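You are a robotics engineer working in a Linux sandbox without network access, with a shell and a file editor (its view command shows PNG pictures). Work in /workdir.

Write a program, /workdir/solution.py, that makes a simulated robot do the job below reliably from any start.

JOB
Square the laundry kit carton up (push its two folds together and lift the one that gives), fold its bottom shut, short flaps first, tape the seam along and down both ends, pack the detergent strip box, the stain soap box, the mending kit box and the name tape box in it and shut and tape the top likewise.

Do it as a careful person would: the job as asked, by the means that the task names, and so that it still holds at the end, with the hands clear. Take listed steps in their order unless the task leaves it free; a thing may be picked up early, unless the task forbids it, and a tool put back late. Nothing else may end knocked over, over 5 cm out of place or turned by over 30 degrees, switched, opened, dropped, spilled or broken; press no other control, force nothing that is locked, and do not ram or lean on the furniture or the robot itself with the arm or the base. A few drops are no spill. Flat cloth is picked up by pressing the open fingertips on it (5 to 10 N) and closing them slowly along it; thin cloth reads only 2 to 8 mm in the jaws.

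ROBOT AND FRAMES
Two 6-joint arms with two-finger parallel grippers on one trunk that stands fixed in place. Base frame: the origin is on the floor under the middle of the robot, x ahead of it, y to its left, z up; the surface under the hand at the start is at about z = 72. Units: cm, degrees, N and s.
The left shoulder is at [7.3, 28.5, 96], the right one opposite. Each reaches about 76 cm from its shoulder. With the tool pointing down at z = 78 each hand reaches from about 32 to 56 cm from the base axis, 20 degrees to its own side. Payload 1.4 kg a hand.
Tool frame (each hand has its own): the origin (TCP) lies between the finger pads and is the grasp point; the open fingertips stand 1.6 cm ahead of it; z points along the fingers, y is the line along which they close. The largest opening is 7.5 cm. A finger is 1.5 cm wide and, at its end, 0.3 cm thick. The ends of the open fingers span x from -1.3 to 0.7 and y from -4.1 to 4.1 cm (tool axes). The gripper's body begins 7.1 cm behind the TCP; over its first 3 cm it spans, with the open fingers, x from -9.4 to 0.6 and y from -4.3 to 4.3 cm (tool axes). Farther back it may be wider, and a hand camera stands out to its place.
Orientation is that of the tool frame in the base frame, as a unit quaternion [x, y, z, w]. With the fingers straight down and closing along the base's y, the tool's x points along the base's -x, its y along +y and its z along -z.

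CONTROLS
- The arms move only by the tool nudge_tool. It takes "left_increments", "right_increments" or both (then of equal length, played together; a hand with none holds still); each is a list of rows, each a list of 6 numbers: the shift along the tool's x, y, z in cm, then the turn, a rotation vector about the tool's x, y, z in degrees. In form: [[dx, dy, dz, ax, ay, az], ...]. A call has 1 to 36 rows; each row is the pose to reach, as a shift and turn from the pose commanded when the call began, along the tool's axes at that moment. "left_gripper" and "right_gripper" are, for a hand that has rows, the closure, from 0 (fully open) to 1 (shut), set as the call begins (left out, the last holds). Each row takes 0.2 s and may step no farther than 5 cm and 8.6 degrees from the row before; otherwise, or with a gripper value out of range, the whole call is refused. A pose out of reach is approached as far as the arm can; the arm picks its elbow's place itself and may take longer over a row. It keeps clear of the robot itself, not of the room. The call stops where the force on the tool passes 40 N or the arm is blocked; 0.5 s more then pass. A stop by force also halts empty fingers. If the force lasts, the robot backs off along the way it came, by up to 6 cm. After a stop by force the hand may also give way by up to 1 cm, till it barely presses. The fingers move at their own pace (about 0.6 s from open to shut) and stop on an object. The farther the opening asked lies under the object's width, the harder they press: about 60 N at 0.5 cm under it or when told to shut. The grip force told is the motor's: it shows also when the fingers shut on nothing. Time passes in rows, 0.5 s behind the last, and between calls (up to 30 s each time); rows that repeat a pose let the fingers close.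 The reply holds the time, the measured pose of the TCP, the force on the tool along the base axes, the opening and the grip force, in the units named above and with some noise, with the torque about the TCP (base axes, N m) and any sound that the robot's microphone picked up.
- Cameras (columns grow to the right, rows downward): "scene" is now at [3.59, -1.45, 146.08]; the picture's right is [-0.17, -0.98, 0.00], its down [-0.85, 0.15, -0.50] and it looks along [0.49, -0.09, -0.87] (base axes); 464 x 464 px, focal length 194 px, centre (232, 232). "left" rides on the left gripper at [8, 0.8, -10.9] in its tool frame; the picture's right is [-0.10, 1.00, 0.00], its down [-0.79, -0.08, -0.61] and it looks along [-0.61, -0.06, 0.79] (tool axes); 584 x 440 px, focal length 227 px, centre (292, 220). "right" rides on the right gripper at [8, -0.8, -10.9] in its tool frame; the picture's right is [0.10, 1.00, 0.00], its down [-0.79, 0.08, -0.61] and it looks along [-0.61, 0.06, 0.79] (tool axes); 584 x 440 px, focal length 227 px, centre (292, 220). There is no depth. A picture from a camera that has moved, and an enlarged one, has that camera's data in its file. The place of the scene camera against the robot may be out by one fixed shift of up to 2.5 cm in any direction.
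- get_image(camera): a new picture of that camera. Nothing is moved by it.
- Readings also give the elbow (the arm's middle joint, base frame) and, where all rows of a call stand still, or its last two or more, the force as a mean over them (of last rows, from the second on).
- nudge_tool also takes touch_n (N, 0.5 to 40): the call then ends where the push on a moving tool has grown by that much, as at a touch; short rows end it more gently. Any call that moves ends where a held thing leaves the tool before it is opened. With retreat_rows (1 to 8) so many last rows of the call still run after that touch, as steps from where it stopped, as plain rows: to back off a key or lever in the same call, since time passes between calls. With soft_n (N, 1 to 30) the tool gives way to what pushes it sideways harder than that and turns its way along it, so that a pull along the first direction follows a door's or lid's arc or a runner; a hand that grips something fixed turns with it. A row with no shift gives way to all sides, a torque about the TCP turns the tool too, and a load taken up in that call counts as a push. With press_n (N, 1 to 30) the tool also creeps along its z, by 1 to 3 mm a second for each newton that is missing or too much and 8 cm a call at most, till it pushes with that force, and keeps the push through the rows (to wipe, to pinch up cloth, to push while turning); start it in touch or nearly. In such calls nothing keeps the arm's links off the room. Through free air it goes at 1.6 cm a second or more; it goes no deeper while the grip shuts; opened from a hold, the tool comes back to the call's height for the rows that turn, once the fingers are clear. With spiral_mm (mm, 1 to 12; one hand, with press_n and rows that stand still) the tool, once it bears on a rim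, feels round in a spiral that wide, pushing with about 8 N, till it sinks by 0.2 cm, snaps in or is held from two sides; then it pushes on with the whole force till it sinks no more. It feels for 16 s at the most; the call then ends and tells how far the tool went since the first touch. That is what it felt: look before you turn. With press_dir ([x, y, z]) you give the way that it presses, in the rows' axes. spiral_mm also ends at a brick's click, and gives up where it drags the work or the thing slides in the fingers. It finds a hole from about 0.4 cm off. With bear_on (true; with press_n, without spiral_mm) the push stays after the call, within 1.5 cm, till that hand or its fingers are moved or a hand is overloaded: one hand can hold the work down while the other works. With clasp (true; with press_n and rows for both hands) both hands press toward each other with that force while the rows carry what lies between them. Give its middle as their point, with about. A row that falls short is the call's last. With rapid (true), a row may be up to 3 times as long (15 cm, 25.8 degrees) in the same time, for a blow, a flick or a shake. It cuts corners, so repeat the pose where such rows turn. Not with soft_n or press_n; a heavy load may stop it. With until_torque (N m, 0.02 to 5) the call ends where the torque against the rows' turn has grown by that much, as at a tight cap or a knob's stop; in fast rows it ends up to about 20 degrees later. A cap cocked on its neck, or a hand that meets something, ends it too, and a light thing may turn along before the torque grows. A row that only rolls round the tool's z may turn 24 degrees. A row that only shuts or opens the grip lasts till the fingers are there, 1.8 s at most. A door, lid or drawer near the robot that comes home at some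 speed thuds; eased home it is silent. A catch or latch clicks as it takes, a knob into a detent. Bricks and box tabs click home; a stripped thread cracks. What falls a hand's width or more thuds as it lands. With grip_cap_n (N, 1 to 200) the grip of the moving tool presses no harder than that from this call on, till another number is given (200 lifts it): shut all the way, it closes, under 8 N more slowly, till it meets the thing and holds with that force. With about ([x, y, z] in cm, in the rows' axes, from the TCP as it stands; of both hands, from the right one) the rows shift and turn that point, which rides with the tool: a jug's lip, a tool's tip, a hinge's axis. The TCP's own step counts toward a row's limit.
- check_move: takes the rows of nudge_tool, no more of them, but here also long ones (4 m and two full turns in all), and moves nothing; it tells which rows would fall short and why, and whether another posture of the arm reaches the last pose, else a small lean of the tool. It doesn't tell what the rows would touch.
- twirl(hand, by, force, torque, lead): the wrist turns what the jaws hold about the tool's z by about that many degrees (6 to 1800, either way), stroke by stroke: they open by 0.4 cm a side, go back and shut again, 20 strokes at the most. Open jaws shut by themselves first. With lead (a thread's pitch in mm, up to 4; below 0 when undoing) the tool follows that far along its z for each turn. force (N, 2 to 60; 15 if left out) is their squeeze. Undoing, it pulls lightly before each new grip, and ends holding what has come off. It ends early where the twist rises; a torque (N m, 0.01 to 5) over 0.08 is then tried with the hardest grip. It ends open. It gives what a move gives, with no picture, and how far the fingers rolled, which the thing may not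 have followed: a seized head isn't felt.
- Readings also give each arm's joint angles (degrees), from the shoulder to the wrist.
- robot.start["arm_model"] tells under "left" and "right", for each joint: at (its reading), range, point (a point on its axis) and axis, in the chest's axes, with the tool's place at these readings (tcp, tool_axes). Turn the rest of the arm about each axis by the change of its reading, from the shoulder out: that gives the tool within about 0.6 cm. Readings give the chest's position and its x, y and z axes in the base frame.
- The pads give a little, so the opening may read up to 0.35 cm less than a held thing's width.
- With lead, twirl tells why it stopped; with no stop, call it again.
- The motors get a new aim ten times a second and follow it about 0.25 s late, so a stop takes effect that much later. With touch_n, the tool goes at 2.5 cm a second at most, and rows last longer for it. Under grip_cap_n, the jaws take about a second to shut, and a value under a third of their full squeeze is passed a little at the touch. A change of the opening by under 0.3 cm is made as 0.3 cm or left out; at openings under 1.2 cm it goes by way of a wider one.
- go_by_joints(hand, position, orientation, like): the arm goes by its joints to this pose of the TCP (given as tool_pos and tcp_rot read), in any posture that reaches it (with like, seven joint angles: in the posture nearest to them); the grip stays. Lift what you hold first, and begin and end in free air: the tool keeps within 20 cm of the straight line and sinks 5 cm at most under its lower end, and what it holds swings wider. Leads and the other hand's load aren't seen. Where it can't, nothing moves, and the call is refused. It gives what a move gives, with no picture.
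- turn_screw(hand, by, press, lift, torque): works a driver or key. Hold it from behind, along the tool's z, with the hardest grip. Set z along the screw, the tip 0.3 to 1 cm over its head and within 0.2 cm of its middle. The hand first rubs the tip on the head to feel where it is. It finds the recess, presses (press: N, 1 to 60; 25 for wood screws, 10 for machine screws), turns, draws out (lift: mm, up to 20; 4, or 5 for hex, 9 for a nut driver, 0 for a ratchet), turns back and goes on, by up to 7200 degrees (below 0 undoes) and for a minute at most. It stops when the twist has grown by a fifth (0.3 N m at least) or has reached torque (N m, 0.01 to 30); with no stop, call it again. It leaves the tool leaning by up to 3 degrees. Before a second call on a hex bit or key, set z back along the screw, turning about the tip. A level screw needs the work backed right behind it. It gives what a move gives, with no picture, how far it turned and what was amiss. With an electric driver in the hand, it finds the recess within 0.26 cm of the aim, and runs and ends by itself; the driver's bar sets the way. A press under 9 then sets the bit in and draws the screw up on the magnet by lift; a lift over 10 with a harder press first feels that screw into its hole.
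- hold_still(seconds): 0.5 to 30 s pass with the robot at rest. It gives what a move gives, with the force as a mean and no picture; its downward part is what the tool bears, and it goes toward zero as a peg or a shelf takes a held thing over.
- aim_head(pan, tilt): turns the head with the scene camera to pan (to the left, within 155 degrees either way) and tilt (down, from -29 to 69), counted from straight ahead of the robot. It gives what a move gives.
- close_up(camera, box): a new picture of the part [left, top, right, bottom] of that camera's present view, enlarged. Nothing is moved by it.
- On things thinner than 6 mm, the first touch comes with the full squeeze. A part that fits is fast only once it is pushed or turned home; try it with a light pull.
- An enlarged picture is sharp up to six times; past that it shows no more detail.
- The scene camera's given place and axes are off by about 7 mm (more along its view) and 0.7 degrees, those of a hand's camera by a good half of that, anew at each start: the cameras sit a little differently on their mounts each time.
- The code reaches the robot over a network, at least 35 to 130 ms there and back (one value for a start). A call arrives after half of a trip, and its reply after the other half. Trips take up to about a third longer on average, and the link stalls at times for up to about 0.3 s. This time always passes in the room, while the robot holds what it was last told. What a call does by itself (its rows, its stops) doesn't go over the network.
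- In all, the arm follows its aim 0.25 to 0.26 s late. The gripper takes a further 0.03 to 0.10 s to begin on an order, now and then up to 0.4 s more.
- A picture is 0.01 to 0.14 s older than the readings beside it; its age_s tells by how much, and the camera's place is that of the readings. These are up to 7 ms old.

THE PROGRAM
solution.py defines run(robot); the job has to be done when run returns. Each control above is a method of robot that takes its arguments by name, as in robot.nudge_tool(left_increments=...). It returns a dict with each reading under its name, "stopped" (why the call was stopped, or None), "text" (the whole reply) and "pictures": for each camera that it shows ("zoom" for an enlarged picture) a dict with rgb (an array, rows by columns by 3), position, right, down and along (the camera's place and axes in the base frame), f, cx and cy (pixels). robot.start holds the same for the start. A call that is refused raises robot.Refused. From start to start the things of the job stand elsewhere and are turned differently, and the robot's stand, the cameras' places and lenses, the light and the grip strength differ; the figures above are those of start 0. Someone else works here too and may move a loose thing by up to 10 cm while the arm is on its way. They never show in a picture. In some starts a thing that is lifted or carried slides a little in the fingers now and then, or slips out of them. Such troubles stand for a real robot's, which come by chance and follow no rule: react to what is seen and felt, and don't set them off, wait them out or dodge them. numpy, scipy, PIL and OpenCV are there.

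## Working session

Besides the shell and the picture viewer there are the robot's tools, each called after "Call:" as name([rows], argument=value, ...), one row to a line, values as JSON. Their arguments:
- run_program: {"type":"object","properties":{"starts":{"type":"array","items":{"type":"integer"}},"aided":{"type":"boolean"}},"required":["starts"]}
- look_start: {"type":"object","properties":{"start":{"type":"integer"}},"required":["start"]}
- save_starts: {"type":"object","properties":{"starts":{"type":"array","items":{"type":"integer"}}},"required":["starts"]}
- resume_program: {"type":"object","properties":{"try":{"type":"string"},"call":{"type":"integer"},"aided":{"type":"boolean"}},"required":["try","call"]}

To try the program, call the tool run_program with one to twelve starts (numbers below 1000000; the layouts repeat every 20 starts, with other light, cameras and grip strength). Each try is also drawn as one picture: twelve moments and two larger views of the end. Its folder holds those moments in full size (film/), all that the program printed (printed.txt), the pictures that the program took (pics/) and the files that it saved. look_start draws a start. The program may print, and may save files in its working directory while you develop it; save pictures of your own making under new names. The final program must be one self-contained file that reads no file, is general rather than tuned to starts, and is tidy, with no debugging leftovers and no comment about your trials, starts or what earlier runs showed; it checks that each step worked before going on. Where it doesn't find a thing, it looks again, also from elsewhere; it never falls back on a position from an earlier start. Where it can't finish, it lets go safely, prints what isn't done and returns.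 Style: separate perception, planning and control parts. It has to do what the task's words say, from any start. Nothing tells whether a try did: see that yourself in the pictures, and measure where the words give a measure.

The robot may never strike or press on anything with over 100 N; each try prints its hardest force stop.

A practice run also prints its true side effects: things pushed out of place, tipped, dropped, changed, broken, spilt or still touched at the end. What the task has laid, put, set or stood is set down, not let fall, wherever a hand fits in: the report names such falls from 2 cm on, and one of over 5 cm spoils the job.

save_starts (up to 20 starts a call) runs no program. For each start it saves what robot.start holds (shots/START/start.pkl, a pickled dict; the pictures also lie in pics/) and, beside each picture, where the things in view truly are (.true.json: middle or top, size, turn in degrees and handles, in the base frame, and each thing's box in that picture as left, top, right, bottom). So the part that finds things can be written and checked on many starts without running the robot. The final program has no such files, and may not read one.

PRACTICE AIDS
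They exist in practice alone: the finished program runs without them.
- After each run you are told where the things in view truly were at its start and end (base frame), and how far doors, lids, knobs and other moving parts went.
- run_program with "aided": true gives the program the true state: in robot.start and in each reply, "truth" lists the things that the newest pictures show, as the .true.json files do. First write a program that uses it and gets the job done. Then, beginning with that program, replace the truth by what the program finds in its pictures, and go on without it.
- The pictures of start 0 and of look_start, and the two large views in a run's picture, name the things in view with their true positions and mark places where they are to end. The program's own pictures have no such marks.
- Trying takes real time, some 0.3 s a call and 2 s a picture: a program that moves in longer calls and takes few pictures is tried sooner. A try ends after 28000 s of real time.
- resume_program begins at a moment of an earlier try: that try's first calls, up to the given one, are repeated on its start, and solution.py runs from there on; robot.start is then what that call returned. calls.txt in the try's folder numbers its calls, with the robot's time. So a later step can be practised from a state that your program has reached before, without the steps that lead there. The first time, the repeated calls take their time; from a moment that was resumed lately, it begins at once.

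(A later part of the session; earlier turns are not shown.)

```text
truly, parts that move: laundry kit carton left bottom flap turns from 90 (shut) to 0 (open) degrees: 0 at the start, 0 to 75.9 on the way, 38.4 at the end; laundry kit carton front bottom flap turns from 90 (shut) to 0 (open) degrees: 0 at the start, -40.4 to 0.1 on the way, -20.3 at the end; laundry kit carton left wall turns from 90 (shut) to 0 (open) degrees: 2 at the start, 2 to 134.8 on the way, 83 at the end; laundry kit carton back bottom flap turns from 90 (shut) to 0 (open) degrees: 0 at the start, -41 to 0 on the way, -20.9 at the end; laundry kit carton back wall turns from 90 (shut) to 0 (open) degrees: 178 at the start, 45.2 to 178 on the way, 97 at the end; laundry kit carton left top flap turns from 90 (shut) to 0 (open) degrees: 0 at the start, 0 to 0.4 on the way, 0.4 at the end; laundry kit carton front top flap turns from 90 (shut) to 0 (open) degrees: 0 at the start, 0 to 2.7 on the way, 2 at the end; laundry kit carton right wall turns from 90 (shut) to 0 (open) degrees: 2 at the start, 2 to 134.8 on the way, 83 at the end
the carton has been moved; trying again
#153 347s <lambd 38,-10,86/-23 Bb=-21 Fb=-20 Lb=38 Lw=83 Rb=37 | 38,-10/-20 87,0,-12,0,-12 
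Traceback (most recent call last):
  File "solution.py", line 2511, in run
    logged(lambda: Job(robot).work())
    ~~~~~~^^^^^^^^^^^^^^^^^^^^^^^^^^^
  File "solution.py", line 2508, in logged
    try: fn()
         ~~^^
  File "solution.py", line 2511, in <lambda>
    logged(lambda: Job(robot).work())
                   ~~~~~~~~~~~~~~~^^
  File "solution.py", line 2356, in work
    self.persist(self.steps[0][1])
    ~~~~~~~~~~~~^^^^^^^^^^^^^^^^^^
  File "solution.py", line 2494, in persist
    try: return _persist(self, step, *a)
                ~~~~~~~~^^^^^^^^^^^^^^^^
  File "solution.py", line 2283, in persist
    return step(*arguments)
  File "solution.py", line 2272, in <lambda>
    ('fold the bottom shut', lambda: self.fold_shut(False)),
                                     ~~~~~~~~~~~~~~^^^^^^^
  File "solution.py", line 1887, in fold_shut
    self.find_flaps(90 if self.fold_shorts(packed) else 0, -12)
    ~~~~~~~~~~~~~~~^^^^^^^^^^^^^^^^^^^^^^^^^^^^^^^^^^^^^^^^^^^^
  File "solution.py", line 1868, in find_flaps
    for part, name in ((4, 'short+'), (6, 'short-')) * (min(carton['long+'], carton['long-']) < 35):
                      ~~~~~~~~~~~~~~~~~~~~~~~~~~~~~~~^~~~~~~~~~~~~~~~~~~~~~~~~~~~~~~~~~~~~~~~~~~~~~
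TypeError: can't multiply sequence by non-int of type 'numpy.bool'

start 26: the program crashed; ended at 307 s after 122 calls; force stops 0; side effects: none; picture: runs/108_start26/film.png
truly, at the start (base frame, cm): laundry kit carton middle [35.7, -9.1, 73.1], turned -91.0 degrees; detergent strip box middle [46.7, 16.0, 74.3], turned 88.0 degrees; laundry kit carton inside top [31.2, -9.0, 80.7], turned -91.0 degrees; stain soap box middle [36.3, 22.6, 74.4], turned -13.0 degrees; mending kit box middle [32.1, 13.4, 74.0], turned -88.0 degrees; name tape box middle [35.2, 5.3, 74.1], turned 179.0 degrees; laundry kit carton back wall middle [35.4, -24.1, 74.0], turned to 178.0 degrees (shut 90.0, open 0.0); black work board middle [36.5, -17.6, 72.4], turned -91.0 degrees; laundry kit carton back bottom flap middle [26.5, -23.9, 74.0], turned to 0.0 degrees (shut 90.0, open 0.0); laundry kit carton back top flap middle [44.3, -24.3, 74.0], turned to 0.0 degrees (shut 90.0, open 0.0); laundry kit carton left wall middle [35.8, -5.6, 73.7], turned to 2.0 degrees (shut 90.0, open 0.0); laundry kit carton front bottom flap middle [26.8, -9.0, 73.1], turned to 0.0 degrees (shut 90.0, open 0.0); laundry kit carton front top flap middle [44.6, -9.3, 73.1], turned to 0.0 degrees (shut 90.0, open 0.0); laundry kit carton left bottom flap middle [27.3, -5.5, 73.7], turned to 0.0 degrees (shut 90.0, open 0.0); laundry kit carton left top flap middle [44.3, -5.8, 73.7], turned to 0.0 degrees (shut 90.0, open 0.0); carton leaflet middle [69.0, -8.7, 85.3], turned -87.0 degrees
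truly, at the end (base frame, cm): laundry kit carton middle [39.5, -8.2, 85.5], turned 158.0 degrees; detergent strip box middle [46.7, 16.0, 74.3], turned 88.0 degrees; laundry kit carton inside top [36.6, -15.3, 90.0], turned 158.0 degrees; mending kit box middle [32.1, 14.3, 74.0], turned -88.0 degrees; name tape box middle [35.3, 8.5, 74.1], turned -180.0 degrees; laundry kit carton back bottom flap middle [33.7, -23.8, 94.2], turned to -19.7 degrees (shut 90.0, open 0.0); laundry kit carton back wall middle [34.2, -22.6, 85.5], turned to 88.0 degrees (shut 90.0, open 0.0); laundry kit carton front bottom flap middle [39.9, -7.2, 94.3], turned to -15.4 degrees (shut 90.0, open 0.0); laundry kit carton right bottom flap middle [30.0, -12.5, 89.7], turned to 97.6 degrees (shut 90.0, open 0.0); laundry kit carton left bottom flap middle [43.7, -18.3, 89.6], turned to 99.8 degrees (shut 90.0, open 0.0); laundry kit carton right wall middle [26.5, -11.2, 85.5], turned to 92.0 degrees (shut 90.0, open 0.0); laundry kit carton left wall middle [47.2, -19.6, 85.5], turned to 92.0 degrees (shut 90.0, open 0.0); laundry kit carton back top flap middle [34.2, -22.6, 76.7], turned to 0.0 degrees (shut 90.0, open 0.0); laundry kit carton right top flap middle [26.5, -11.2, 77.1], turned to 0.0 degrees (shut 90.0, open 0.0); laundry kit carton left top flap middle [47.2, -19.6, 77.1], turned to 0.0 degrees (shut 90.0, open 0.0); black work board middle [36.6, -17.6, 72.4], turned -91.0 degrees
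truly, parts that move: laundry kit carton back wall turns from 90 (shut) to 0 (open) degrees: 178 at the start, 45.3 to 178 on the way, 88 at the end; laundry kit carton back bottom flap turns from 90 (shut) to 0 (open) degrees: 0 at the start, -40.2 to 0 on the way, -19.7 at the end; laundry kit carton back top flap turns from 90 (shut) to 0 (open) degrees: 0 at the start, -1 to 0.6 on the way, 0 at the end; laundry kit carton left wall turns from 90 (shut) to 0 (open) degrees: 2 at the start, 2 to 134.7 on the way, 92 at the end; laundry kit carton front bottom flap turns from 90 (shut) to 0 (open) degrees: 0 at the start, -32.3 to 0.4 on the way, -15.4 at the end; laundry kit carton front top flap turns from 90 (shut) to 0 (open) degrees: 0 at the start, 0 to 1.8 on the way, 1.3 at the end; laundry kit carton left bottom flap turns from 90 (shut) to 0 (open) degrees: 0 at the start, 0 to 163.9 on the way, 99.8 at the end; laundry kit carton left top flap turns from 90 (shut) to 0 (open) degrees: 0 at the start, 0 to 0 on the way, 0 at the end
  confirm carton 0.71 0.92 [1.1 6. ] 3
#122 306s <lambd 37,-15,86/-22 Bb=-20 Fb=-15 Lb=100 Lw=92 Rb=98 | 37,-15/-15 91,0,-12,0,-12 
Traceback (most recent call last):
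  File "solution.py", line 2511, in run
    logged(lambda: Job(robot).work())
    ~~~~~~^^^^^^^^^^^^^^^^^^^^^^^^^^^
  File "solution.py", line 2508, in logged
    try: fn()
         ~~^^
  File "solution.py", line 2511, in <lambda>
    logged(lambda: Job(robot).work())
                   ~~~~~~~~~~~~~~~^^
  File "solution.py", line 2356, in work
    self.persist(self.steps[0][1])
    ~~~~~~~~~~~~^^^^^^^^^^^^^^^^^^
  File "solution.py", line 2494, in persist
    try: return _persist(self, step, *a)
                ~~~~~~~~^^^^^^^^^^^^^^^^
  File "solution.py", line 2283, in persist
    return step(*arguments)
  File "solution.py", line 2272, in <lambda>
    ('fold the bottom shut', lambda: self.fold_shut(False)),
                                     ~~~~~~~~~~~~~~^^^^^^^
  File "solution.py", line 1887, in fold_shut
    self.find_flaps(90 if self.fold_shorts(packed) else 0, -12)
    ~~~~~~~~~~~~~~~^^^^^^^^^^^^^^^^^^^^^^^^^^^^^^^^^^^^^^^^^^^^
  File "solution.py", line 1868, in find_flaps
    for part, name in ((4, 'short+'), (6, 'short-')) * (min(carton['long+'], carton['long-']) < 35):
                      ~~~~~~~~~~~~~~~~~~~~~~~~~~~~~~~^~~~~~~~~~~~~~~~~~~~~~~~~~~~~~~~~~~~~~~~~~~~~~
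TypeError: can't multiply sequence by non-int of type 'numpy.bool'

start 28: the program crashed; ended at 316 s after 125 calls; force stops 0; side effects: none; picture: runs/108_start28/film.png
truly, at the start (base frame, cm): laundry kit carton middle [41.3, -7.6, 73.1], turned -92.0 degrees; detergent strip box middle [54.7, 11.9, 74.3], turned 163.0 degrees; laundry kit carton inside top [36.9, -7.4, 80.7], turned -92.0 degrees; stain soap box middle [46.0, 26.6, 74.4], turned -52.0 degrees; mending kit box middle [38.2, 15.0, 74.0], turned -89.0 degrees; name tape box middle [34.9, 7.2, 74.1], turned 1.0 degrees; laundry kit carton back bottom flap middle [31.8, -22.2, 74.0], turned to 0.0 degrees (shut 90.0, open 0.0); laundry kit carton front bottom flap middle [32.5, -7.2, 73.1], turned to 0.0 degrees (shut 90.0, open 0.0); laundry kit carton left bottom flap middle [33.0, -3.7, 73.7], turned to 0.0 degrees (shut 90.0, open 0.0); laundry kit carton left wall middle [41.5, -4.1, 73.7], turned to 2.0 degrees (shut 90.0, open 0.0); laundry kit carton back wall middle [40.7, -22.6, 74.0], turned to 178.0 degrees (shut 90.0, open 0.0); laundry kit carton right bottom flap middle [32.1, -25.7, 73.3], turned to -0.0 degrees (shut 90.0, open 0.0); black work board middle [42.0, -16.1, 72.4], turned -92.0 degrees; laundry kit carton right wall middle [40.6, -26.1, 73.3], turned to 2.0 degrees (shut 90.0, open 0.0); laundry kit carton left top flap middle [50.0, -4.4, 73.7], turned to 0.0 degrees (shut 90.0, open 0.0); laundry kit carton back top flap middle [49.6, -22.9, 74.0], turned to 0.0 degrees (shut 90.0, open 0.0)
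truly, at the end (base frame, cm): laundry kit carton middle [40.6, -5.0, 85.5], turned 160.0 degrees; detergent strip box middle [54.7, 11.9, 74.3], turned 163.0 degrees; laundry kit carton inside top [38.1, -12.2, 90.0], turned 160.0 degrees; stain soap box middle [46.0, 26.6, 74.4], turned -52.0 degrees; mending kit box middle [38.2, 15.0, 74.0], turned -89.0 degrees; name tape box middle [35.1, 7.9, 74.1], turned -5.0 degrees; laundry kit carton front bottom flap middle [41.1, -3.8, 94.2], turned to -18.7 degrees (shut 90.0, open 0.0); laundry kit carton right bottom flap middle [31.4, -9.7, 89.6], turned to 99.2 degrees (shut 90.0, open 0.0); laundry kit carton back bottom flap middle [35.6, -20.9, 94.2], turned to -20.5 degrees (shut 90.0, open 0.0); laundry kit carton right wall middle [27.8, -8.5, 85.5], turned to 92.1 degrees (shut 90.0, open 0.0); laundry kit carton back wall middle [36.0, -19.6, 85.5], turned to 87.9 degrees (shut 90.0, open 0.0); laundry kit carton left bottom flap middle [45.3, -14.9, 89.5], turned to 100.8 degrees (shut 90.0, open 0.0); laundry kit carton right top flap middle [27.8, -8.5, 77.1], turned to 0.6 degrees (shut 90.0, open 0.0); laundry kit carton front top flap middle [40.7, -4.9, 76.7], turned to -0.4 degrees (shut 90.0, open 0.0); laundry kit carton left wall middle [48.9, -16.0, 85.5], turned to 92.1 degrees (shut 90.0, open 0.0); laundry kit carton back top flap middle [36.1, -19.5, 76.7], turned to 1.1 degrees (shut 90.0, open 0.0)
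truly, parts that move: laundry kit carton back bottom flap turns from 90 (shut) to 0 (open) degrees: 0 at the start, -40.7 to 3 on the way, -20.5 at the end; laundry kit carton front bottom flap turns from 90 (shut) to 0 (open) degrees: 0 at the start, -37.5 to 1.5 on the way, -18.7 at the end; laundry kit carton left bottom flap turns from 90 (shut) to 0 (open) degrees: 0 at the start, 0 to 165.8 on the way, 100.8 at the end; laundry kit carton left wall turns from 90 (shut) to 0 (open) degrees: 2 at the start, 2 to 134.9 on the way, 92.1 at the end; laundry kit carton back wall turns from 90 (shut) to 0 (open) degrees: 178 at the start, 45.1 to 178 on the way, 87.9 at the end; laundry kit carton right bottom flap turns from 90 (shut) to 0 (open) degrees: -0 at the start, -0 to 162.5 on the way, 99.2 at the end; laundry kit carton right wall turns from 90 (shut) to 0 (open) degrees: 2 at the start, 2 to 134.9 on the way, 92.1 at the end; laundry kit carton left top flap turns from 90 (shut) to 0 (open) degrees: 0 at the start, 0 to 0 on the way, -0 at the end
  confirm carton 0.66 0.76 [2.7 6. ] 3
#125 315s <lambd 38,-12,86/-19 Bb=-20 Fb=-19 Lb=101 Lw=92 Rb=99 | 38,-13/-23 95,0,-12,0,-12 
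Traceback (most recent call last):
  File "solution.py", line 2511, in run
    logged(lambda: Job(robot).work())
    ~~~~~~^^^^^^^^^^^^^^^^^^^^^^^^^^^
  File "solution.py", line 2508, in logged
    try: fn()
         ~~^^
  File "solution.py", line 2511, in <lambda>
    logged(lambda: Job(robot).work())
                   ~~~~~~~~~~~~~~~^^
  File "solution.py", line 2356, in work
    self.persist(self.steps[0][1])
    ~~~~~~~~~~~~^^^^^^^^^^^^^^^^^^
  File "solution.py", line 2494, in persist
    try: return _persist(self, step, *a)
                ~~~~~~~~^^^^^^^^^^^^^^^^
  File "solution.py", line 2283, in persist
    return step(*arguments)
  File "solution.py", line 2272, in <lambda>
    ('fold the bottom shut', lambda: self.fold_shut(False)),
                                     ~~~~~~~~~~~~~~^^^^^^^
  File "solution.py", line 1887, in fold_shut
    self.find_flaps(90 if self.fold_shorts(packed) else 0, -12)
    ~~~~~~~~~~~~~~~^^^^^^^^^^^^^^^^^^^^^^^^^^^^^^^^^^^^^^^^^^^^
  File "solution.py", line 1868, in find_flaps
    for part, name in ((4, 'short+'), (6, 'short-')) * (min(carton['long+'], carton['long-']) < 35):
                      ~~~~~~~~~~~~~~~~~~~~~~~~~~~~~~~^~~~~~~~~~~~~~~~~~~~~~~~~~~~~~~~~~~~~~~~~~~~~~
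TypeError: can't multiply sequence by non-int of type 'numpy.bool'

start 31: the program crashed; ended at 141 s after 56 calls; force stops 0; side effects: none; picture: runs/108_start31/film.png
truly, at the start (base frame, cm): laundry kit carton middle [35.2, -8.9, 73.1], turned -89.0 degrees; detergent strip box middle [43.7, 13.5, 74.3], turned 75.0 degrees; laundry kit carton inside top [30.7, -9.0, 80.7], turned -89.0 degrees; stain soap box middle [36.5, 25.5, 74.4], turned 18.0 degrees; mending kit box middle [30.9, 13.5, 74.0], turned -86.0 degrees; name tape box middle [23.7, 7.9, 74.1], turned -93.0 degrees; laundry kit carton back wall middle [35.3, -23.9, 74.0], turned to 178.0 degrees (shut 90.0, open 0.0); black work board middle [36.3, -17.4, 72.4], turned -89.0 degrees; laundry kit carton back top flap middle [44.2, -23.8, 74.0], turned to 0.0 degrees (shut 90.0, open 0.0); laundry kit carton left wall middle [35.1, -5.4, 73.7], turned to 2.0 degrees (shut 90.0, open 0.0); laundry kit carton back bottom flap middle [26.5, -24.0, 74.0], turned to 0.0 degrees (shut 90.0, open 0.0); laundry kit carton right wall middle [35.4, -27.4, 73.3], turned to 2.0 degrees (shut 90.0, open 0.0); laundry kit carton front top flap middle [44.1, -8.8, 73.1], turned to 0.0 degrees (shut 90.0, open 0.0); laundry kit carton front bottom flap middle [26.3, -9.0, 73.1], turned to 0.0 degrees (shut 90.0, open 0.0); laundry kit carton left top flap middle [43.6, -5.3, 73.7], turned to 0.0 degrees (shut 90.0, open 0.0); laundry kit carton right top flap middle [43.9, -27.3, 73.3], turned to -0.0 degrees (shut 90.0, open 0.0)
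truly, at the end (base frame, cm): laundry kit carton middle [39.3, -8.8, 73.1], turned -93.0 degrees; detergent strip box middle [43.7, 13.5, 74.3], turned 75.0 degrees; stain soap box middle [36.5, 25.5, 74.4], turned 18.0 degrees; mending kit box middle [30.9, 13.5, 74.0], turned -86.0 degrees; name tape box middle [23.7, 7.9, 74.1], turned -93.0 degrees; laundry kit carton back bottom flap middle [30.4, -7.9, 88.4], turned to 0.0 degrees (shut 90.0, open 0.0); laundry kit carton left bottom flap middle [31.3, 3.0, 80.8], turned to -0.0 degrees (shut 90.0, open 0.0); laundry kit carton back wall middle [39.3, -8.3, 88.4], turned to 88.1 degrees (shut 90.0, open 0.0); laundry kit carton left wall middle [39.8, 2.6, 80.8], turned to 91.9 degrees (shut 90.0, open 0.0); laundry kit carton right bottom flap middle [30.3, -19.3, 80.8], turned to 0.0 degrees (shut 90.0, open 0.0); laundry kit carton left top flap middle [48.3, 2.2, 80.8], turned to 0.0 degrees (shut 90.0, open 0.0); laundry kit carton back top flap middle [48.2, -8.7, 88.4], turned to 0.0 degrees (shut 90.0, open 0.0); laundry kit carton right wall middle [38.8, -19.7, 80.8], turned to 91.9 degrees (shut 90.0, open 0.0); laundry kit carton right top flap middle [47.3, -20.1, 80.8], turned to 0.0 degrees (shut 90.0, open 0.0); laundry kit carton front bottom flap middle [30.4, -8.4, 73.1], turned to 0.2 degrees (shut 90.0, open 0.0); black work board middle [36.3, -17.4, 72.4], turned -89.0 degrees
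truly, parts that move: laundry kit carton back wall turns from 90 (shut) to 0 (open) degrees: 178 at the start, 45.3 to 178 on the way, 88.1 at the end; laundry kit carton back top flap turns from 90 (shut) to 0 (open) degrees: 0 at the start, 0 to 0 on the way, 0 at the end; laundry kit carton left wall turns from 90 (shut) to 0 (open) degrees: 2 at the start, 2 to 134.7 on the way, 91.9 at the end; laundry kit carton back bottom flap turns from 90 (shut) to 0 (open) degrees: 0 at the start, 0 to 0 on the way, 0 at the end; laundry kit carton right wall turns from 90 (shut) to 0 (open) degrees: 2 at the start, 2 to 134.7 on the way, 91.9 at the end; laundry kit carton front top flap turns from 90 (shut) to 0 (open) degrees: 0 at the start, 0 to 0.7 on the way, 0.7 at the end; laundry kit carton front bottom flap turns from 90 (shut) to 0 (open) degrees: 0 at the start, 0 to 0.2 on the way, 0.2 at the end; laundry kit carton left top flap turns from 90 (shut) to 0 (open) degrees: 0 at the start, 0 to 0 on the way, 0 at the end
)
  File "solution.py", line 2511, in run
    logged(lambda: Job(robot).work())
    ~~~~~~^^^^^^^^^^^^^^^^^^^^^^^^^^^
  File "solution.py", line 2508, in logged
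    try: fn()
         ~~^^
  File "solution.py", line 2511, in <lambda>
    logged(lambda: Job(robot).work())
                   ~~~~~~~~~~~~~~~^^
  File "solution.py", line 2356, in work
    self.persist(self.steps[0][1])
    ~~~~~~~~~~~~^^^^^^^^^^^^^^^^^^
  File "solution.py", line 2494, in persist
    try: return _persist(self, step, *a)
                ~~~~~~~~^^^^^^^^^^^^^^^^
  File "solution.py", line 2283, in persist
    return step(*arguments)
  File "solution.py", line 2324, in stand
    self.stand_up(self.work_place())
    ~~~~~~~~~~~~~^^^^^^^^^^^^^^^^^^^
  File "solution.py", line 1730, in stand_up
    self.make_way(self.other(side).side, np.vstack([*arm.kin.balls(arm.kin.solve(np.array(poses)), OPEN), hulls[choice[4]][::3]]))
    ~~~~~~~~~~~~~^^^^^^^^^^^^^^^^^^^^^^^^^^^^^^^^^^^^^^^^^^^^^^^^^^^^^^^^^^^^^^^^^^^^^^^^^^^^^^^^^^^^^^^^^^^^^^^^^^^^^^^^^^^^^^^^^
  File "solution.py", line 1178, in make_way
    return not self.follow(side, route(arm.kin, arm.q, best, arm.width, avoid, arm.load)[0], arm.kin.forward(best))
               ~~~~~~~~~~~^^^^^^^^^^^^^^^^^^^^^^^^^^^^^^^^^^^^^^^^^^^^^^^^^^^^^^^^^^^^^^^^^^^^^^^^^^^^^^^^^^^^^^^^^
  File "solution.py", line 1053, in follow
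    return self.move(**{side: way[:-1] + [goal]}, **{'speed': 22, 'spin': 42, **options})
           ~~~~~~~~~^^^^^^^^^^^^^^^^^^^^^^^^^^^^^^^^^^^^^^^^^^^^^^^^^^^^^^^^^^^^^^^^^^^^^
  File "solution.py", line 2485, in move
    if not Rig.SPLIT or n == 1 or k.get('spin') == 42: return _move(self, left, right, **k)
                                                              ~~~~~^^^^^^^^^^^^^^^^^^^^^^^^
  File "solution.py", line 973, in move
    why = self.play({side: way[first:first + size] for side, way in rows.items()}, grip or {}, options)
  File "solution.py", line 2377, in play
    why = _play(self, rows, grip, options)
  File "solution.py", line 991, in play
    reply = self.call('nudge_tool', **arguments)
  File "solution.py", line 2370, in call
    r = _call(self, name, **kw)
  File "solution.py", line 926, in call
    reply = getattr(self.robot, name)(**arguments)
           ~~~~~~~~~~~~^^
Refused: row 24 steps farther than a row can; nothing moved

start 32: the program crashed; ended at 443 s after 203 calls; force stops 0; side effects: none; picture: runs/108_start32/film.png
truly, at the start (base frame, cm): laundry kit carton middle [35.5, -9.1, 73.1], turned -90.0 degrees; detergent strip box middle [50.0, 8.7, 74.3], turned 51.0 degrees; laundry kit carton inside top [31.1, -9.1, 80.7], turned -90.0 degrees; stain soap box middle [32.1, 20.1, 74.4], turned -87.0 degrees; mending kit box middle [44.4, 24.5, 74.0], turned 5.0 degrees; name tape box middle [24.0, 15.4, 74.1], turned -93.0 degrees; laundry kit carton left wall middle [35.5, -5.6, 73.7], turned to 2.0 degrees (shut 90.0, open 0.0); laundry kit carton left bottom flap middle [27.0, -5.6, 73.7], turned to 0.0 degrees (shut 90.0, open 0.0); laundry kit carton front bottom flap middle [26.6,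 -9.1, 73.1], turned to 0.0 degrees (shut 90.0, open 0.0); black work board middle [36.5, -17.6, 72.4], turned -90.0 degrees; laundry kit carton left top flap middle [44.0, -5.5, 73.7], turned to 0.0 degrees (shut 90.0, open 0.0); laundry kit carton front top flap middle [44.4, -9.1, 73.1], turned to 0.0 degrees (shut 90.0, open 0.0); laundry kit carton back wall middle [35.5, -24.1, 74.0], turned to 178.0 degrees (shut 90.0, open 0.0); laundry kit carton back bottom flap middle [26.7, -24.1, 74.0], turned to 0.0 degrees (shut 90.0, open 0.0); laundry kit carton back top flap middle [44.4, -24.0, 74.0], turned to 0.0 degrees (shut 90.0, open 0.0); laundry kit carton right wall middle [35.5, -27.6, 73.3], turned to 2.0 degrees (shut 90.0, open 0.0)
truly, at the end (base frame, cm): laundry kit carton middle [43.3, -8.5, 85.5], turned 152.0 degrees; laundry kit carton inside top [39.7, -15.3, 90.0], turned 152.0 degrees; stain soap box middle [32.1, 20.1, 74.4], turned -87.0 degrees; mending kit box middle [44.4, 24.5, 74.0], turned 5.0 degrees; name tape box middle [24.0, 15.4, 74.1], turned -93.0 degrees; laundry kit carton left bottom flap middle [46.4, -19.0, 89.5], turned to 100.3 degrees (shut 90.0, open 0.0); laundry kit carton back bottom flap middle [36.0, -23.4, 94.2], turned to -17.8 degrees (shut 90.0, open 0.0); laundry kit carton front bottom flap middle [43.9, -7.4, 94.2], turned to -19.4 degrees (shut 90.0, open 0.0); laundry kit carton left wall middle [49.8, -20.7, 85.5], turned to 91.7 degrees (shut 90.0, open 0.0); laundry kit carton right bottom flap middle [33.4, -11.9, 89.6], turned to 98.9 degrees (shut 90.0, open 0.0); laundry kit carton back wall middle [36.5, -22.3, 85.5], turned to 88.3 degrees (shut 90.0, open 0.0); laundry kit carton right wall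 middle [30.0, -10.2, 85.5], turned to 91.7 degrees (shut 90.0, open 0.0); laundry kit carton left top flap middle [49.8, -20.6, 77.1], turned to 0.9 degrees (shut 90.0, open 0.0); laundry kit carton back top flap middle [36.5, -22.3, 76.7], turned to 0.1 degrees (shut 90.0, open 0.0); laundry kit carton front top flap middle [43.3, -8.6, 76.7], turned to 0.4 degrees (shut 90.0, open 0.0); laundry kit carton right top flap middle [30.0, -10.2, 77.1], turned to 0.2 degrees (shut 90.0, open 0.0)
truly, parts that move: laundry kit carton left wall turns from 90 (shut) to 0 (open) degrees: 2 at the start, 2 to 134.2 on the way, 91.7 at the end; laundry kit carton left bottom flap turns from 90 (shut) to 0 (open) degrees: 0 at the start, 0 to 164.4 on the way, 100.3 at the end; laundry kit carton front bottom flap turns from 90 (shut) to 0 (open) degrees: 0 at the start, -38.8 to 4.3 on the way, -19.4 at the end; laundry kit carton left top flap turns from 90 (shut) to 0 (open) degrees: 0 at the start, 0 to 1.3 on the way, 0.9 at the end; laundry kit carton front top flap turns from 90 (shut) to 0 (open) degrees: 0 at the start, 0 to 5.5 on the way, 0.4 at the end; laundry kit carton back wall turns from 90 (shut) to 0 (open) degrees: 178 at the start, 45.8 to 178 on the way, 88.3 at the end; laundry kit carton back bottom flap turns from 90 (shut) to 0 (open) degrees: 0 at the start, -35.6 to 0 on the way, -17.8 at the end; laundry kit carton back top flap turns from 90 (shut) to 0 (open) degrees: 0 at the start, -1 to 1.2 on the way, 0.1 at the end
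the carton has been moved; trying again
#203 442s <lambd 40,-15,86/-27 Bb=-18 Fb=-19 Lb=100 Lw=92 Rb=99 | 39,-15/-27 94,0,-12,0,-12 
Traceback (most recent call last):
  File "solution.py", line 2511, in run
    logged(lambda: Job(robot).work())
    ~~~~~~^^^^^^^^^^^^^^^^^^^^^^^^^^^
  File "solution.py", line 2508, in logged
    try: fn()
         ~~^^
  File "solution.py", line 2511, in <lambda>
    logged(lambda: Job(robot).work())
                   ~~~~~~~~~~~~~~~^^
  File "solution.py", line 2356, in work
    self.persist(self.steps[0][1])
    ~~~~~~~~~~~~^^^^^^^^^^^^^^^^^^
  File "solution.py", line 2494, in persist
    try: return _persist(self, step, *a)
                ~~~~~~~~^^^^^^^^^^^^^^^^
  File "solution.py", line 2283, in persist
    return step(*arguments)
  File "solution.py", line 2272, in <lambda>
    ('fold the bottom shut', lambda: self.fold_shut(False)),
                                     ~~~~~~~~~~~~~~^^^^^^^
  File "solution.py", line 1887, in fold_shut
    self.find_flaps(90 if self.fold_shorts(packed) else 0, -12)
    ~~~~~~~~~~~~~~~^^^^^^^^^^^^^^^^^^^^^^^^^^^^^^^^^^^^^^^^^^^^
  File "solution.py", line 1868, in find_flaps
    for part, name in ((4, 'short+'), (6, 'short-')) * (min(carton['long+'], carton['long-']) < 35):
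                      ~~~~~~~~~~~~~~~~~~~~~~~~~~~~~~~^~~~~~~~~~~~~~~~~~~~~~~~~~~~~~~~~~~~~~~~~~~~~~
TypeError: can't multiply sequence by non-int of type 'numpy.bool'

start 33: the program ran to its end; ended at 440 s after 202 calls; force stops 0; side effects: none; picture: runs/108_start33/film.png
truly, at the start (base frame, cm): laundry kit carton middle [34.1, -8.1, 73.1], turned -91.0 degrees; detergent strip box middle [50.5, 15.6, 74.3], turned 104.0 degrees; laundry kit carton inside top [29.7, -8.0, 80.7], turned -91.0 degrees; stain soap box middle [33.7, 25.9, 74.4], turned -167.0 degrees; mending kit box middle [30.7, 14.5, 74.0], turned -88.0 degrees; name tape box middle [23.3, 16.7, 74.1], turned -94.0 degrees; black work board middle [34.9, -16.6, 72.4], turned -91.0 degrees; laundry kit carton back wall middle [33.8, -23.1, 74.0], turned to 178.0 degrees (shut 90.0, open 0.0); laundry kit carton left wall middle [34.2, -4.6, 73.7], turned to 2.0 degrees (shut 90.0, open 0.0); laundry kit carton front top flap middle [43.0, -8.3, 73.1], turned to 0.0 degrees (shut 90.0, open 0.0); laundry kit carton back top flap middle [42.7, -23.3, 74.0], turned to 0.0 degrees (shut 90.0, open 0.0); laundry kit carton left top flap middle [42.7, -4.8, 73.7], turned to 0.0 degrees (shut 90.0, open 0.0); laundry kit carton front bottom flap middle [25.3, -7.9, 73.1], turned to 0.0 degrees (shut 90.0, open 0.0); laundry kit carton back bottom flap middle [24.9, -22.9, 74.0], turned to 0.0 degrees (shut 90.0, open 0.0); laundry kit carton left bottom flap middle [25.7, -4.4, 73.7], turned to 0.0 degrees (shut 90.0, open 0.0); carton leaflet middle [64.6, -16.3, 85.3], turned -90.0 degrees
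truly, at the end (base frame, cm): detergent strip box middle [50.5, 15.6, 74.3], turned 104.0 degrees; stain soap box middle [33.7, 25.9, 74.4], turned -167.0 degrees; mending kit box middle [30.7, 14.5, 74.0], turned -88.0 degrees; name tape box middle [23.3, 16.7, 74.1], turned -94.0 degrees; laundry kit carton back bottom flap middle [35.1, 7.1, 88.7], turned to -15.7 degrees (shut 90.0, open 0.0); laundry kit carton back wall middle [35.2, -1.6, 86.9], turned to 123.1 degrees (shut 90.0, open 0.0); laundry kit carton back top flap middle [35.2, -10.4, 86.1], turned to 0.5 degrees (shut 90.0, open 0.0); laundry kit carton right bottom flap middle [28.5, 7.5, 80.7], turned to 0.5 degrees (shut 90.0, open 0.0); laundry kit carton right wall middle [28.5, -1.0, 79.9], turned to 56.9 degrees (shut 90.0, open 0.0); laundry kit carton right top flap middle [28.6, -9.4, 79.2], turned to 0.0 degrees (shut 90.0, open 0.0); laundry kit carton left bottom flap middle [50.8, 7.5, 82.4], turned to -0.3 degrees (shut 90.0, open 0.0); laundry kit carton left wall middle [50.8, -1.0, 81.6], turned to 56.9 degrees (shut 90.0, open 0.0); laundry kit carton front bottom flap middle [44.1, 8.4, 75.5], turned to 1.2 degrees (shut 90.0, open 0.0); black work board middle [34.9, -16.6, 72.4], turned -91.0 degrees; laundry kit carton left top flap middle [50.8, -9.4, 80.8], turned to 0.5 degrees (shut 90.0, open 0.0); laundry kit carton front top flap middle [44.2, -9.3, 74.0], turned to 2.2 degrees (shut 90.0, open 0.0)
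truly, parts that move: laundry kit carton back wall turns from 90 (shut) to 0 (open) degrees: 178 at the start, 45.4 to 178 on the way, 123.1 at the end; laundry kit carton left wall turns from 90 (shut) to 0 (open) degrees: 2 at the start, 2 to 134.6 on the way, 56.9 at the end; laundry kit carton front top flap turns from 90 (shut) to 0 (open) degrees: 0 at the start, 0 to 2.2 on the way, 2.2 at the end; laundry kit carton back top flap turns from 90 (shut) to 0 (open) degrees: 0 at the start, 0 to 1.2 on the way, 0.5 at the end; laundry kit carton left top flap turns from 90 (shut) to 0 (open) degrees: 0 at the start, 0 to 0.9 on the way, 0.5 at the end; laundry kit carton front bottom flap turns from 90 (shut) to 0 (open) degrees: 0 at the start, 0 to 4.7 on the way, 1.2 at the end; laundry kit carton back bottom flap turns from 90 (shut) to 0 (open) degrees: 0 at the start, -35.9 to 0.1 on the way, -15.7 at the end; laundry kit carton left bottom flap turns from 90 (shut) to 0 (open) degrees: 0 at the start, -0.4 to 0 on the way, -0.3 at the end
#201 436s <lambd Bb=-16 Lw=57 | 37,-10/-26 92,0,0,0,0 
Stopped: the carton is not seen as it should be. Not done: fold the bottom shut; tape the bottom; turn the carton over; pack the four boxes; fold the

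start 34: the program crashed; ended at 293 s after 121 calls; force stops 0; side effects: none; picture: runs/108_start34/film.png
truly, at the start (base frame, cm): laundry kit carton middle [40.0, 3.5, 73.1], turned -90.0 degrees; detergent strip box middle [60.0, 23.8, 74.1], turned 161.0 degrees; laundry kit carton inside top [35.5, 3.5, 80.7], turned -90.0 degrees; stain soap box middle [31.5, 37.8, 74.4], turned -4.0 degrees; mending kit box middle [46.0, 35.6, 74.0], turned 179.0 degrees; name tape box middle [28.5, 28.0, 74.1], turned -93.0 degrees; laundry kit carton front bottom flap middle [31.1, 3.5, 73.1], turned to 0.0 degrees (shut 90.0, open 0.0); laundry kit carton left bottom flap middle [31.5, 7.0, 73.7], turned to 0.0 degrees (shut 90.0, open 0.0); laundry kit carton back bottom flap middle [31.1, -11.5, 74.0], turned to 0.0 degrees (shut 90.0, open 0.0); laundry kit carton left wall middle [40.0, 7.0, 73.7], turned to 2.0 degrees (shut 90.0, open 0.0); black work board middle [41.0, -5.0, 72.4], turned -90.0 degrees; laundry kit carton back wall middle [40.0, -11.5, 74.0], turned to 178.0 degrees (shut 90.0, open 0.0); laundry kit carton left top flap middle [48.5, 7.0, 73.7], turned to 0.0 degrees (shut 90.0, open 0.0); laundry kit carton front top flap middle [48.9, 3.5, 73.1], turned to 0.0 degrees (shut 90.0, open 0.0); laundry kit carton back top flap middle [48.9, -11.5, 74.0], turned to 0.0 degrees (shut 90.0, open 0.0); red tape gun middle [41.4, -38.0, 75.8], turned 0.0 degrees
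truly, at the end (base frame, cm): laundry kit carton middle [40.3, -0.9, 85.5], turned 163.0 degrees; detergent strip box middle [60.1, 23.8, 74.1], turned 161.0 degrees; laundry kit carton inside top [38.0, -8.2, 90.0], turned 163.0 degrees; stain soap box middle [31.5, 37.8, 74.4], turned -4.0 degrees; mending kit box middle [46.0, 35.6, 74.0], turned 179.0 degrees; name tape box middle [28.5, 28.0, 74.1], turned -93.0 degrees; laundry kit carton back bottom flap middle [33.2, -15.8, 94.2], turned to -18.6 degrees (shut 90.0, open 0.0); laundry kit carton right bottom flap middle [28.3, -5.4, 93.3], turned to 35.6 degrees (shut 90.0, open 0.0); laundry kit carton back wall middle [33.5, -14.7, 85.5], turned to 99.1 degrees (shut 90.0, open 0.0); laundry kit carton left bottom flap middle [45.6, -10.2, 93.3], turned to 35.0 degrees (shut 90.0, open 0.0); laundry kit carton right wall middle [26.3, -4.4, 85.5], turned to 80.9 degrees (shut 90.0, open 0.0); laundry kit carton front bottom flap middle [40.7, 0.3, 94.2], turned to -19.1 degrees (shut 90.0, open 0.0); laundry kit carton back top flap middle [33.6, -14.6, 76.7], turned to 1.7 degrees (shut 90.0, open 0.0); laundry kit carton left wall middle [47.6, -11.2, 85.5], turned to 80.9 degrees (shut 90.0, open 0.0); laundry kit carton right top flap middle [26.3, -4.4, 77.1], turned to 0.0 degrees (shut 90.0, open 0.0); laundry kit carton left top flap middle [47.6, -11.2, 77.1], turned to -0.0 degrees (shut 90.0, open 0.0)
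truly, parts that move: laundry kit carton front bottom flap turns from 90 (shut) to 0 (open) degrees: 0 at the start, -38.4 to 0.5 on the way, -19.1 at the end; laundry kit carton left bottom flap turns from 90 (shut) to 0 (open) degrees: 0 at the start, 0 to 70.5 on the way, 35 at the end; laundry kit carton back bottom flap turns from 90 (shut) to 0 (open) degrees: 0 at the start, -36.7 to 0 on the way, -18.6 at the end; laundry kit carton left wall turns from 90 (shut) to 0 (open) degrees: 2 at the start, 2 to 134.7 on the way, 80.9 at the end; laundry kit carton back wall turns from 90 (shut) to 0 (open) degrees: 178 at the start, 45.3 to 178 on the way, 99.1 at the end; laundry kit carton left top flap turns from 90 (shut) to 0 (open) degrees: 0 at the start, 0 to 0 on the way, -0 at the end; laundry kit carton front top flap turns from 90 (shut) to 0 (open) degrees: 0 at the start, -0.1 to 1.2 on the way, 0.1 at the end; laundry kit carton back top flap turns from 90 (shut) to 0 (open) degrees: 0 at the start, 0 to 1.8 on the way, 1.7 at the end
  confirm carton 0.75 0.73 [0.6 0. ] 3
#121 292s <lambd 37,-8,86/-20 Bb=-19 Fb=-19 Lb=35 Lw=81 Rb=36 | 36,-8/-20 92,0,-12,0,-12 
Traceback (most recent call last):
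  File "solution.py", line 2511, in run
    logged(lambda: Job(robot).work())
    ~~~~~~^^^^^^^^^^^^^^^^^^^^^^^^^^^
  File "solution.py", line 2508, in logged
    try: fn()
         ~~^^
  File "solution.py", line 2511, in <lambda>
    logged(lambda: Job(robot).work())
                   ~~~~~~~~~~~~~~~^^
  File "solution.py", line 2356, in work
    self.persist(self.steps[0][1])
    ~~~~~~~~~~~~^^^^^^^^^^^^^^^^^^
  File "solution.py", line 2494, in persist
    try: return _persist(self, step, *a)
                ~~~~~~~~^^^^^^^^^^^^^^^^
  File "solution.py", line 2283, in persist
    return step(*arguments)
  File "solution.py", line 2272, in <lambda>
    ('fold the bottom shut', lambda: self.fold_shut(False)),
                                     ~~~~~~~~~~~~~~^^^^^^^
  File "solution.py", line 1887, in fold_shut
    self.find_flaps(90 if self.fold_shorts(packed) else 0, -12)
    ~~~~~~~~~~~~~~~^^^^^^^^^^^^^^^^^^^^^^^^^^^^^^^^^^^^^^^^^^^^
  File "solution.py", line 1868, in find_flaps
    for part, name in ((4, 'short+'), (6, 'short-')) * (min(carton['long+'], carton['long-']) < 35):
                      ~~~~~~~~~~~~~~~~~~~~~~~~~~~~~~~^~~~~~~~~~~~~~~~~~~~~~~~~~~~~~~~~~~~~~~~~~~~~~
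TypeError: can't multiply sequence by non-int of type 'numpy.bool'

start 35: the program ran to its end; ended at 286 s after 98 calls; force stops 0; side effects: lk carton back bottom is still touched; picture: runs/108_start35/film.png
truly, at the start (base frame, cm): laundry kit carton middle [35.0, -6.5, 73.1], turned -90.0 degrees; detergent strip box middle [54.3, 17.6, 74.2], turned 149.0 degrees; laundry kit carton inside top [30.5, -6.5, 80.7], turned -90.0 degrees; stain soap box middle [40.6, 10.9, 74.4], turned 173.0 degrees; mending kit box middle [30.9, 11.6, 74.0], turned -70.0 degrees; name tape box middle [23.5, 18.0, 74.1], turned -93.0 degrees; laundry kit carton left wall middle [35.0, -3.0, 73.7], turned to 2.0 degrees (shut 90.0, open 0.0); laundry kit carton front bottom flap middle [26.1, -6.5, 73.1], turned to 0.0 degrees (shut 90.0, open 0.0); black work board middle [36.0, -15.0, 72.4], turned -90.0 degrees; laundry kit carton left bottom flap middle [26.5, -3.0, 73.7], turned to 0.0 degrees (shut 90.0, open 0.0); laundry kit carton back wall middle [35.0, -21.5, 74.0], turned to 178.0 degrees (shut 90.0, open 0.0); laundry kit carton back bottom flap middle [26.1, -21.5, 74.0], turned to 0.0 degrees (shut 90.0, open 0.0); laundry kit carton front top flap middle [43.9, -6.5, 73.1], turned to 0.0 degrees (shut 90.0, open 0.0); laundry kit carton left top flap middle [43.5, -3.0, 73.7], turned to 0.0 degrees (shut 90.0, open 0.0); laundry kit carton right bottom flap middle [26.5, -25.0, 73.3], turned to -0.0 degrees (shut 90.0, open 0.0); laundry kit carton back top flap middle [43.9, -21.5, 74.0], turned to 0.0 degrees (shut 90.0, open 0.0)
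truly, at the end (base frame, cm): laundry kit carton middle [41.2, -3.2, 85.5], turned 166.0 degrees; laundry kit carton inside top [39.4, -10.3, 90.5], turned 166.0 degrees; stain soap box middle [40.7, 11.2, 74.4], turned 170.0 degrees; mending kit box middle [30.8, 12.0, 74.0], turned -67.0 degrees; name tape box middle [23.5, 18.0, 74.1], turned -93.0 degrees; laundry kit carton back bottom flap middle [32.7, -16.1, 95.4], turned to -12.2 degrees (shut 90.0, open 0.0); laundry kit carton back wall middle [32.7, -16.0, 86.6], turned to 109.8 degrees (shut 90.0, open 0.0); laundry kit carton front bottom flap middle [41.4, -2.7, 94.4], turned to 1.4 degrees (shut 90.0, open 0.0); laundry kit carton right bottom flap middle [26.3, -6.1, 94.5], turned to 0.0 degrees (shut 90.0, open 0.0); laundry kit carton back top flap middle [32.6, -16.6, 77.8], turned to 0.3 degrees (shut 90.0, open 0.0); laundry kit carton right wall middle [26.1, -6.8, 86.1], turned to 70.2 degrees (shut 90.0, open 0.0); laundry kit carton left bottom flap middle [47.9, -11.8, 94.5], turned to -0.0 degrees (shut 90.0, open 0.0); laundry kit carton left wall middle [47.8, -12.4, 86.1], turned to 70.2 degrees (shut 90.0, open 0.0); laundry kit carton right top flap middle [26.0, -7.4, 77.6], turned to 0.0 degrees (shut 90.0, open 0.0); black work board middle [36.0, -15.0, 72.4], turned -90.0 degrees; laundry kit carton left top flap middle [47.6, -13.1, 77.6], turned to 0.1 degrees (shut 90.0, open 0.0)
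truly, parts that move: laundry kit carton left wall turns from 90 (shut) to 0 (open) degrees: 2 at the start, 2 to 134.6 on the way, 70.2 at the end; laundry kit carton front bottom flap turns from 90 (shut) to 0 (open) degrees: 0 at the start, 0 to 3.6 on the way, 1.4 at the end; laundry kit carton left bottom flap turns from 90 (shut) to 0 (open) degrees: 0 at the start, 0 to 0 on the way, -0 at the end; laundry kit carton back wall turns from 90 (shut) to 0 (open) degrees: 178 at the start, 45.4 to 178 on the way, 109.8 at the end; laundry kit carton back bottom flap turns from 90 (shut) to 0 (open) degrees: 0 at the start, -36.6 to 0 on the way, -12.2 at the end; laundry kit carton front top flap turns from 90 (shut) to 0 (open) degrees: 0 at the start, 0 to 1.3 on the way, 0.8 at the end; laundry kit carton left top flap turns from 90 (shut) to 0 (open) degrees: 0 at the start, 0 to 0.1 on the way, 0.1 at the end; laundry kit carton right bottom flap turns from 90 (shut) to 0 (open) degrees: -0 at the start, -0 to -0 on the way, 0 at the end
#97 282s <lambd 37,-10,86/-21 Lw=70 | 36,-9/-26 94,0,0,0,0 
Stopped: the carton is not seen as it should be. Not done: fold the bottom shut; tape the bottom; turn the carton over; pack the four boxes; fold the

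start 37: the program crashed; ended at 271 s after 125 calls; force stops 0; side effects: none; picture: runs/108_start37/film.png
truly, at the start (base frame, cm): laundry kit carton middle [33.6, 5.5, 73.1], turned -89.0 degrees; detergent strip box middle [47.8, 25.0, 74.3], turned 145.0 degrees; laundry kit carton inside top [29.1, 5.4, 80.7], turned -89.0 degrees; stain soap box middle [36.9, 30.1, 74.4], turned -92.0 degrees; mending kit box middle [29.0, 27.9, 74.0], turned -86.0 degrees; name tape box middle [23.6, 39.0, 74.1], turned 78.0 degrees; laundry kit carton back bottom flap middle [25.0, -9.7, 74.0], turned to 0.0 degrees (shut 90.0, open 0.0); laundry kit carton front bottom flap middle [24.7, 5.3, 73.1], turned to 0.0 degrees (shut 90.0, open 0.0); laundry kit carton back wall middle [33.9, -9.5, 74.0], turned to 178.0 degrees (shut 90.0, open 0.0); black work board middle [34.8, -3.0, 72.4], turned -89.0 degrees; laundry kit carton left bottom flap middle [25.0, 8.8, 73.7], turned to 0.0 degrees (shut 90.0, open 0.0); laundry kit carton left wall middle [33.5, 9.0, 73.7], turned to 2.0 degrees (shut 90.0, open 0.0); laundry kit carton back top flap middle [42.8, -9.3, 74.0], turned to 0.0 degrees (shut 90.0, open 0.0); laundry kit carton front top flap middle [42.4, 5.7, 73.1], turned to 0.0 degrees (shut 90.0, open 0.0); laundry kit carton left top flap middle [42.0, 9.2, 73.7], turned to 0.0 degrees (shut 90.0, open 0.0); red tape gun middle [35.9, -35.9, 75.8], turned 1.0 degrees
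truly, at the end (base frame, cm): laundry kit carton middle [40.3, -2.3, 85.5], turned 164.0 degrees; detergent strip box middle [47.8, 25.0, 74.3], turned 145.0 degrees; laundry kit carton inside top [38.2, -9.7, 90.0], turned 164.0 degrees; stain soap box middle [36.9, 30.1, 74.4], turned -92.0 degrees; mending kit box middle [29.0, 27.9, 74.0], turned -86.0 degrees; name tape box middle [23.6, 39.0, 74.1], turned 78.0 degrees; laundry kit carton back bottom flap middle [34.1, -17.8, 94.2], turned to -19.3 degrees (shut 90.0, open 0.0); laundry kit carton right bottom flap middle [29.0, -7.3, 93.0], turned to 42.7 degrees (shut 90.0, open 0.0); laundry kit carton back wall middle [34.5, -16.6, 85.5], turned to 96.3 degrees (shut 90.0, open 0.0); laundry kit carton left bottom flap middle [45.7, -11.6, 93.0], turned to 42.9 degrees (shut 90.0, open 0.0); laundry kit carton right wall middle [26.6, -6.4, 85.5], turned to 83.7 degrees (shut 90.0, open 0.0); laundry kit carton front bottom flap middle [40.6, -1.1, 94.2], turned to -19.1 degrees (shut 90.0, open 0.0); laundry kit carton back top flap middle [34.5, -16.5, 76.7], turned to 0.7 degrees (shut 90.0, open 0.0); laundry kit carton left wall middle [48.1, -12.6, 85.5], turned to 83.7 degrees (shut 90.0, open 0.0); laundry kit carton right top flap middle [26.6, -6.3, 77.1], turned to 0.0 degrees (shut 90.0, open 0.0); red tape gun middle [35.9, -35.9, 75.8], turned 1.0 degrees
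truly, parts that move: laundry kit carton back bottom flap turns from 90 (shut) to 0 (open) degrees: 0 at the start, -37.8 to 0 on the way, -19.3 at the end; laundry kit carton front bottom flap turns from 90 (shut) to 0 (open) degrees: 0 at the start, -38 to 2.8 on the way, -19.1 at the end; laundry kit carton back wall turns from 90 (shut) to 0 (open) degrees: 178 at the start, 45.3 to 178 on the way, 96.3 at the end; laundry kit carton left bottom flap turns from 90 (shut) to 0 (open) degrees: 0 at the start, 0 to 79.2 on the way, 42.9 at the end; laundry kit carton left wall turns from 90 (shut) to 0 (open) degrees: 2 at the start, 2 to 134.7 on the way, 83.7 at the end; laundry kit carton back top flap turns from 90 (shut) to 0 (open) degrees: 0 at the start, 0 to 0.8 on the way, 0.7 at the end; laundry kit carton front top flap turns from 90 (shut) to 0 (open) degrees: 0 at the start, 0 to 2.4 on the way, 1.3 at the end; laundry kit carton left top flap turns from 90 (shut) to 0 (open) degrees: 0 at the start, 0 to 0 on the way, -0 at the end
  confirm carton 0.73 0.75 [1.5 0. ] 3
#125 270s <lambd 37,-9,86/-18 Bb=-19 Fb=-19 Lb=43 Rb=43 | 36,-10/-16 95,0,-12,0,-12 
Traceback (most recent call last):
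  File "solution.py", line 2511, in run
    logged(lambda: Job(robot).work())
    ~~~~~~^^^^^^^^^^^^^^^^^^^^^^^^^^^
  File "solution.py", line 2508, in logged
    try: fn()
         ~~^^
  File "solution.py", line 2511, in <lambda>
    logged(lambda: Job(robot).work())
                   ~~~~~~~~~~~~~~~^^
  File "solution.py", line 2356, in work
    self.persist(self.steps[0][1])
    ~~~~~~~~~~~~^^^^^^^^^^^^^^^^^^
  File "solution.py", line 2494, in persist
    try: return _persist(self, step, *a)
                ~~~~~~~~^^^^^^^^^^^^^^^^
  File "solution.py", line 2283, in persist
    return step(*arguments)
  File "solution.py", line 2272, in <lambda>
    ('fold the bottom shut', lambda: self.fold_shut(False)),
                                     ~~~~~~~~~~~~~~^^^^^^^
  File "solution.py", line 1887, in fold_shut
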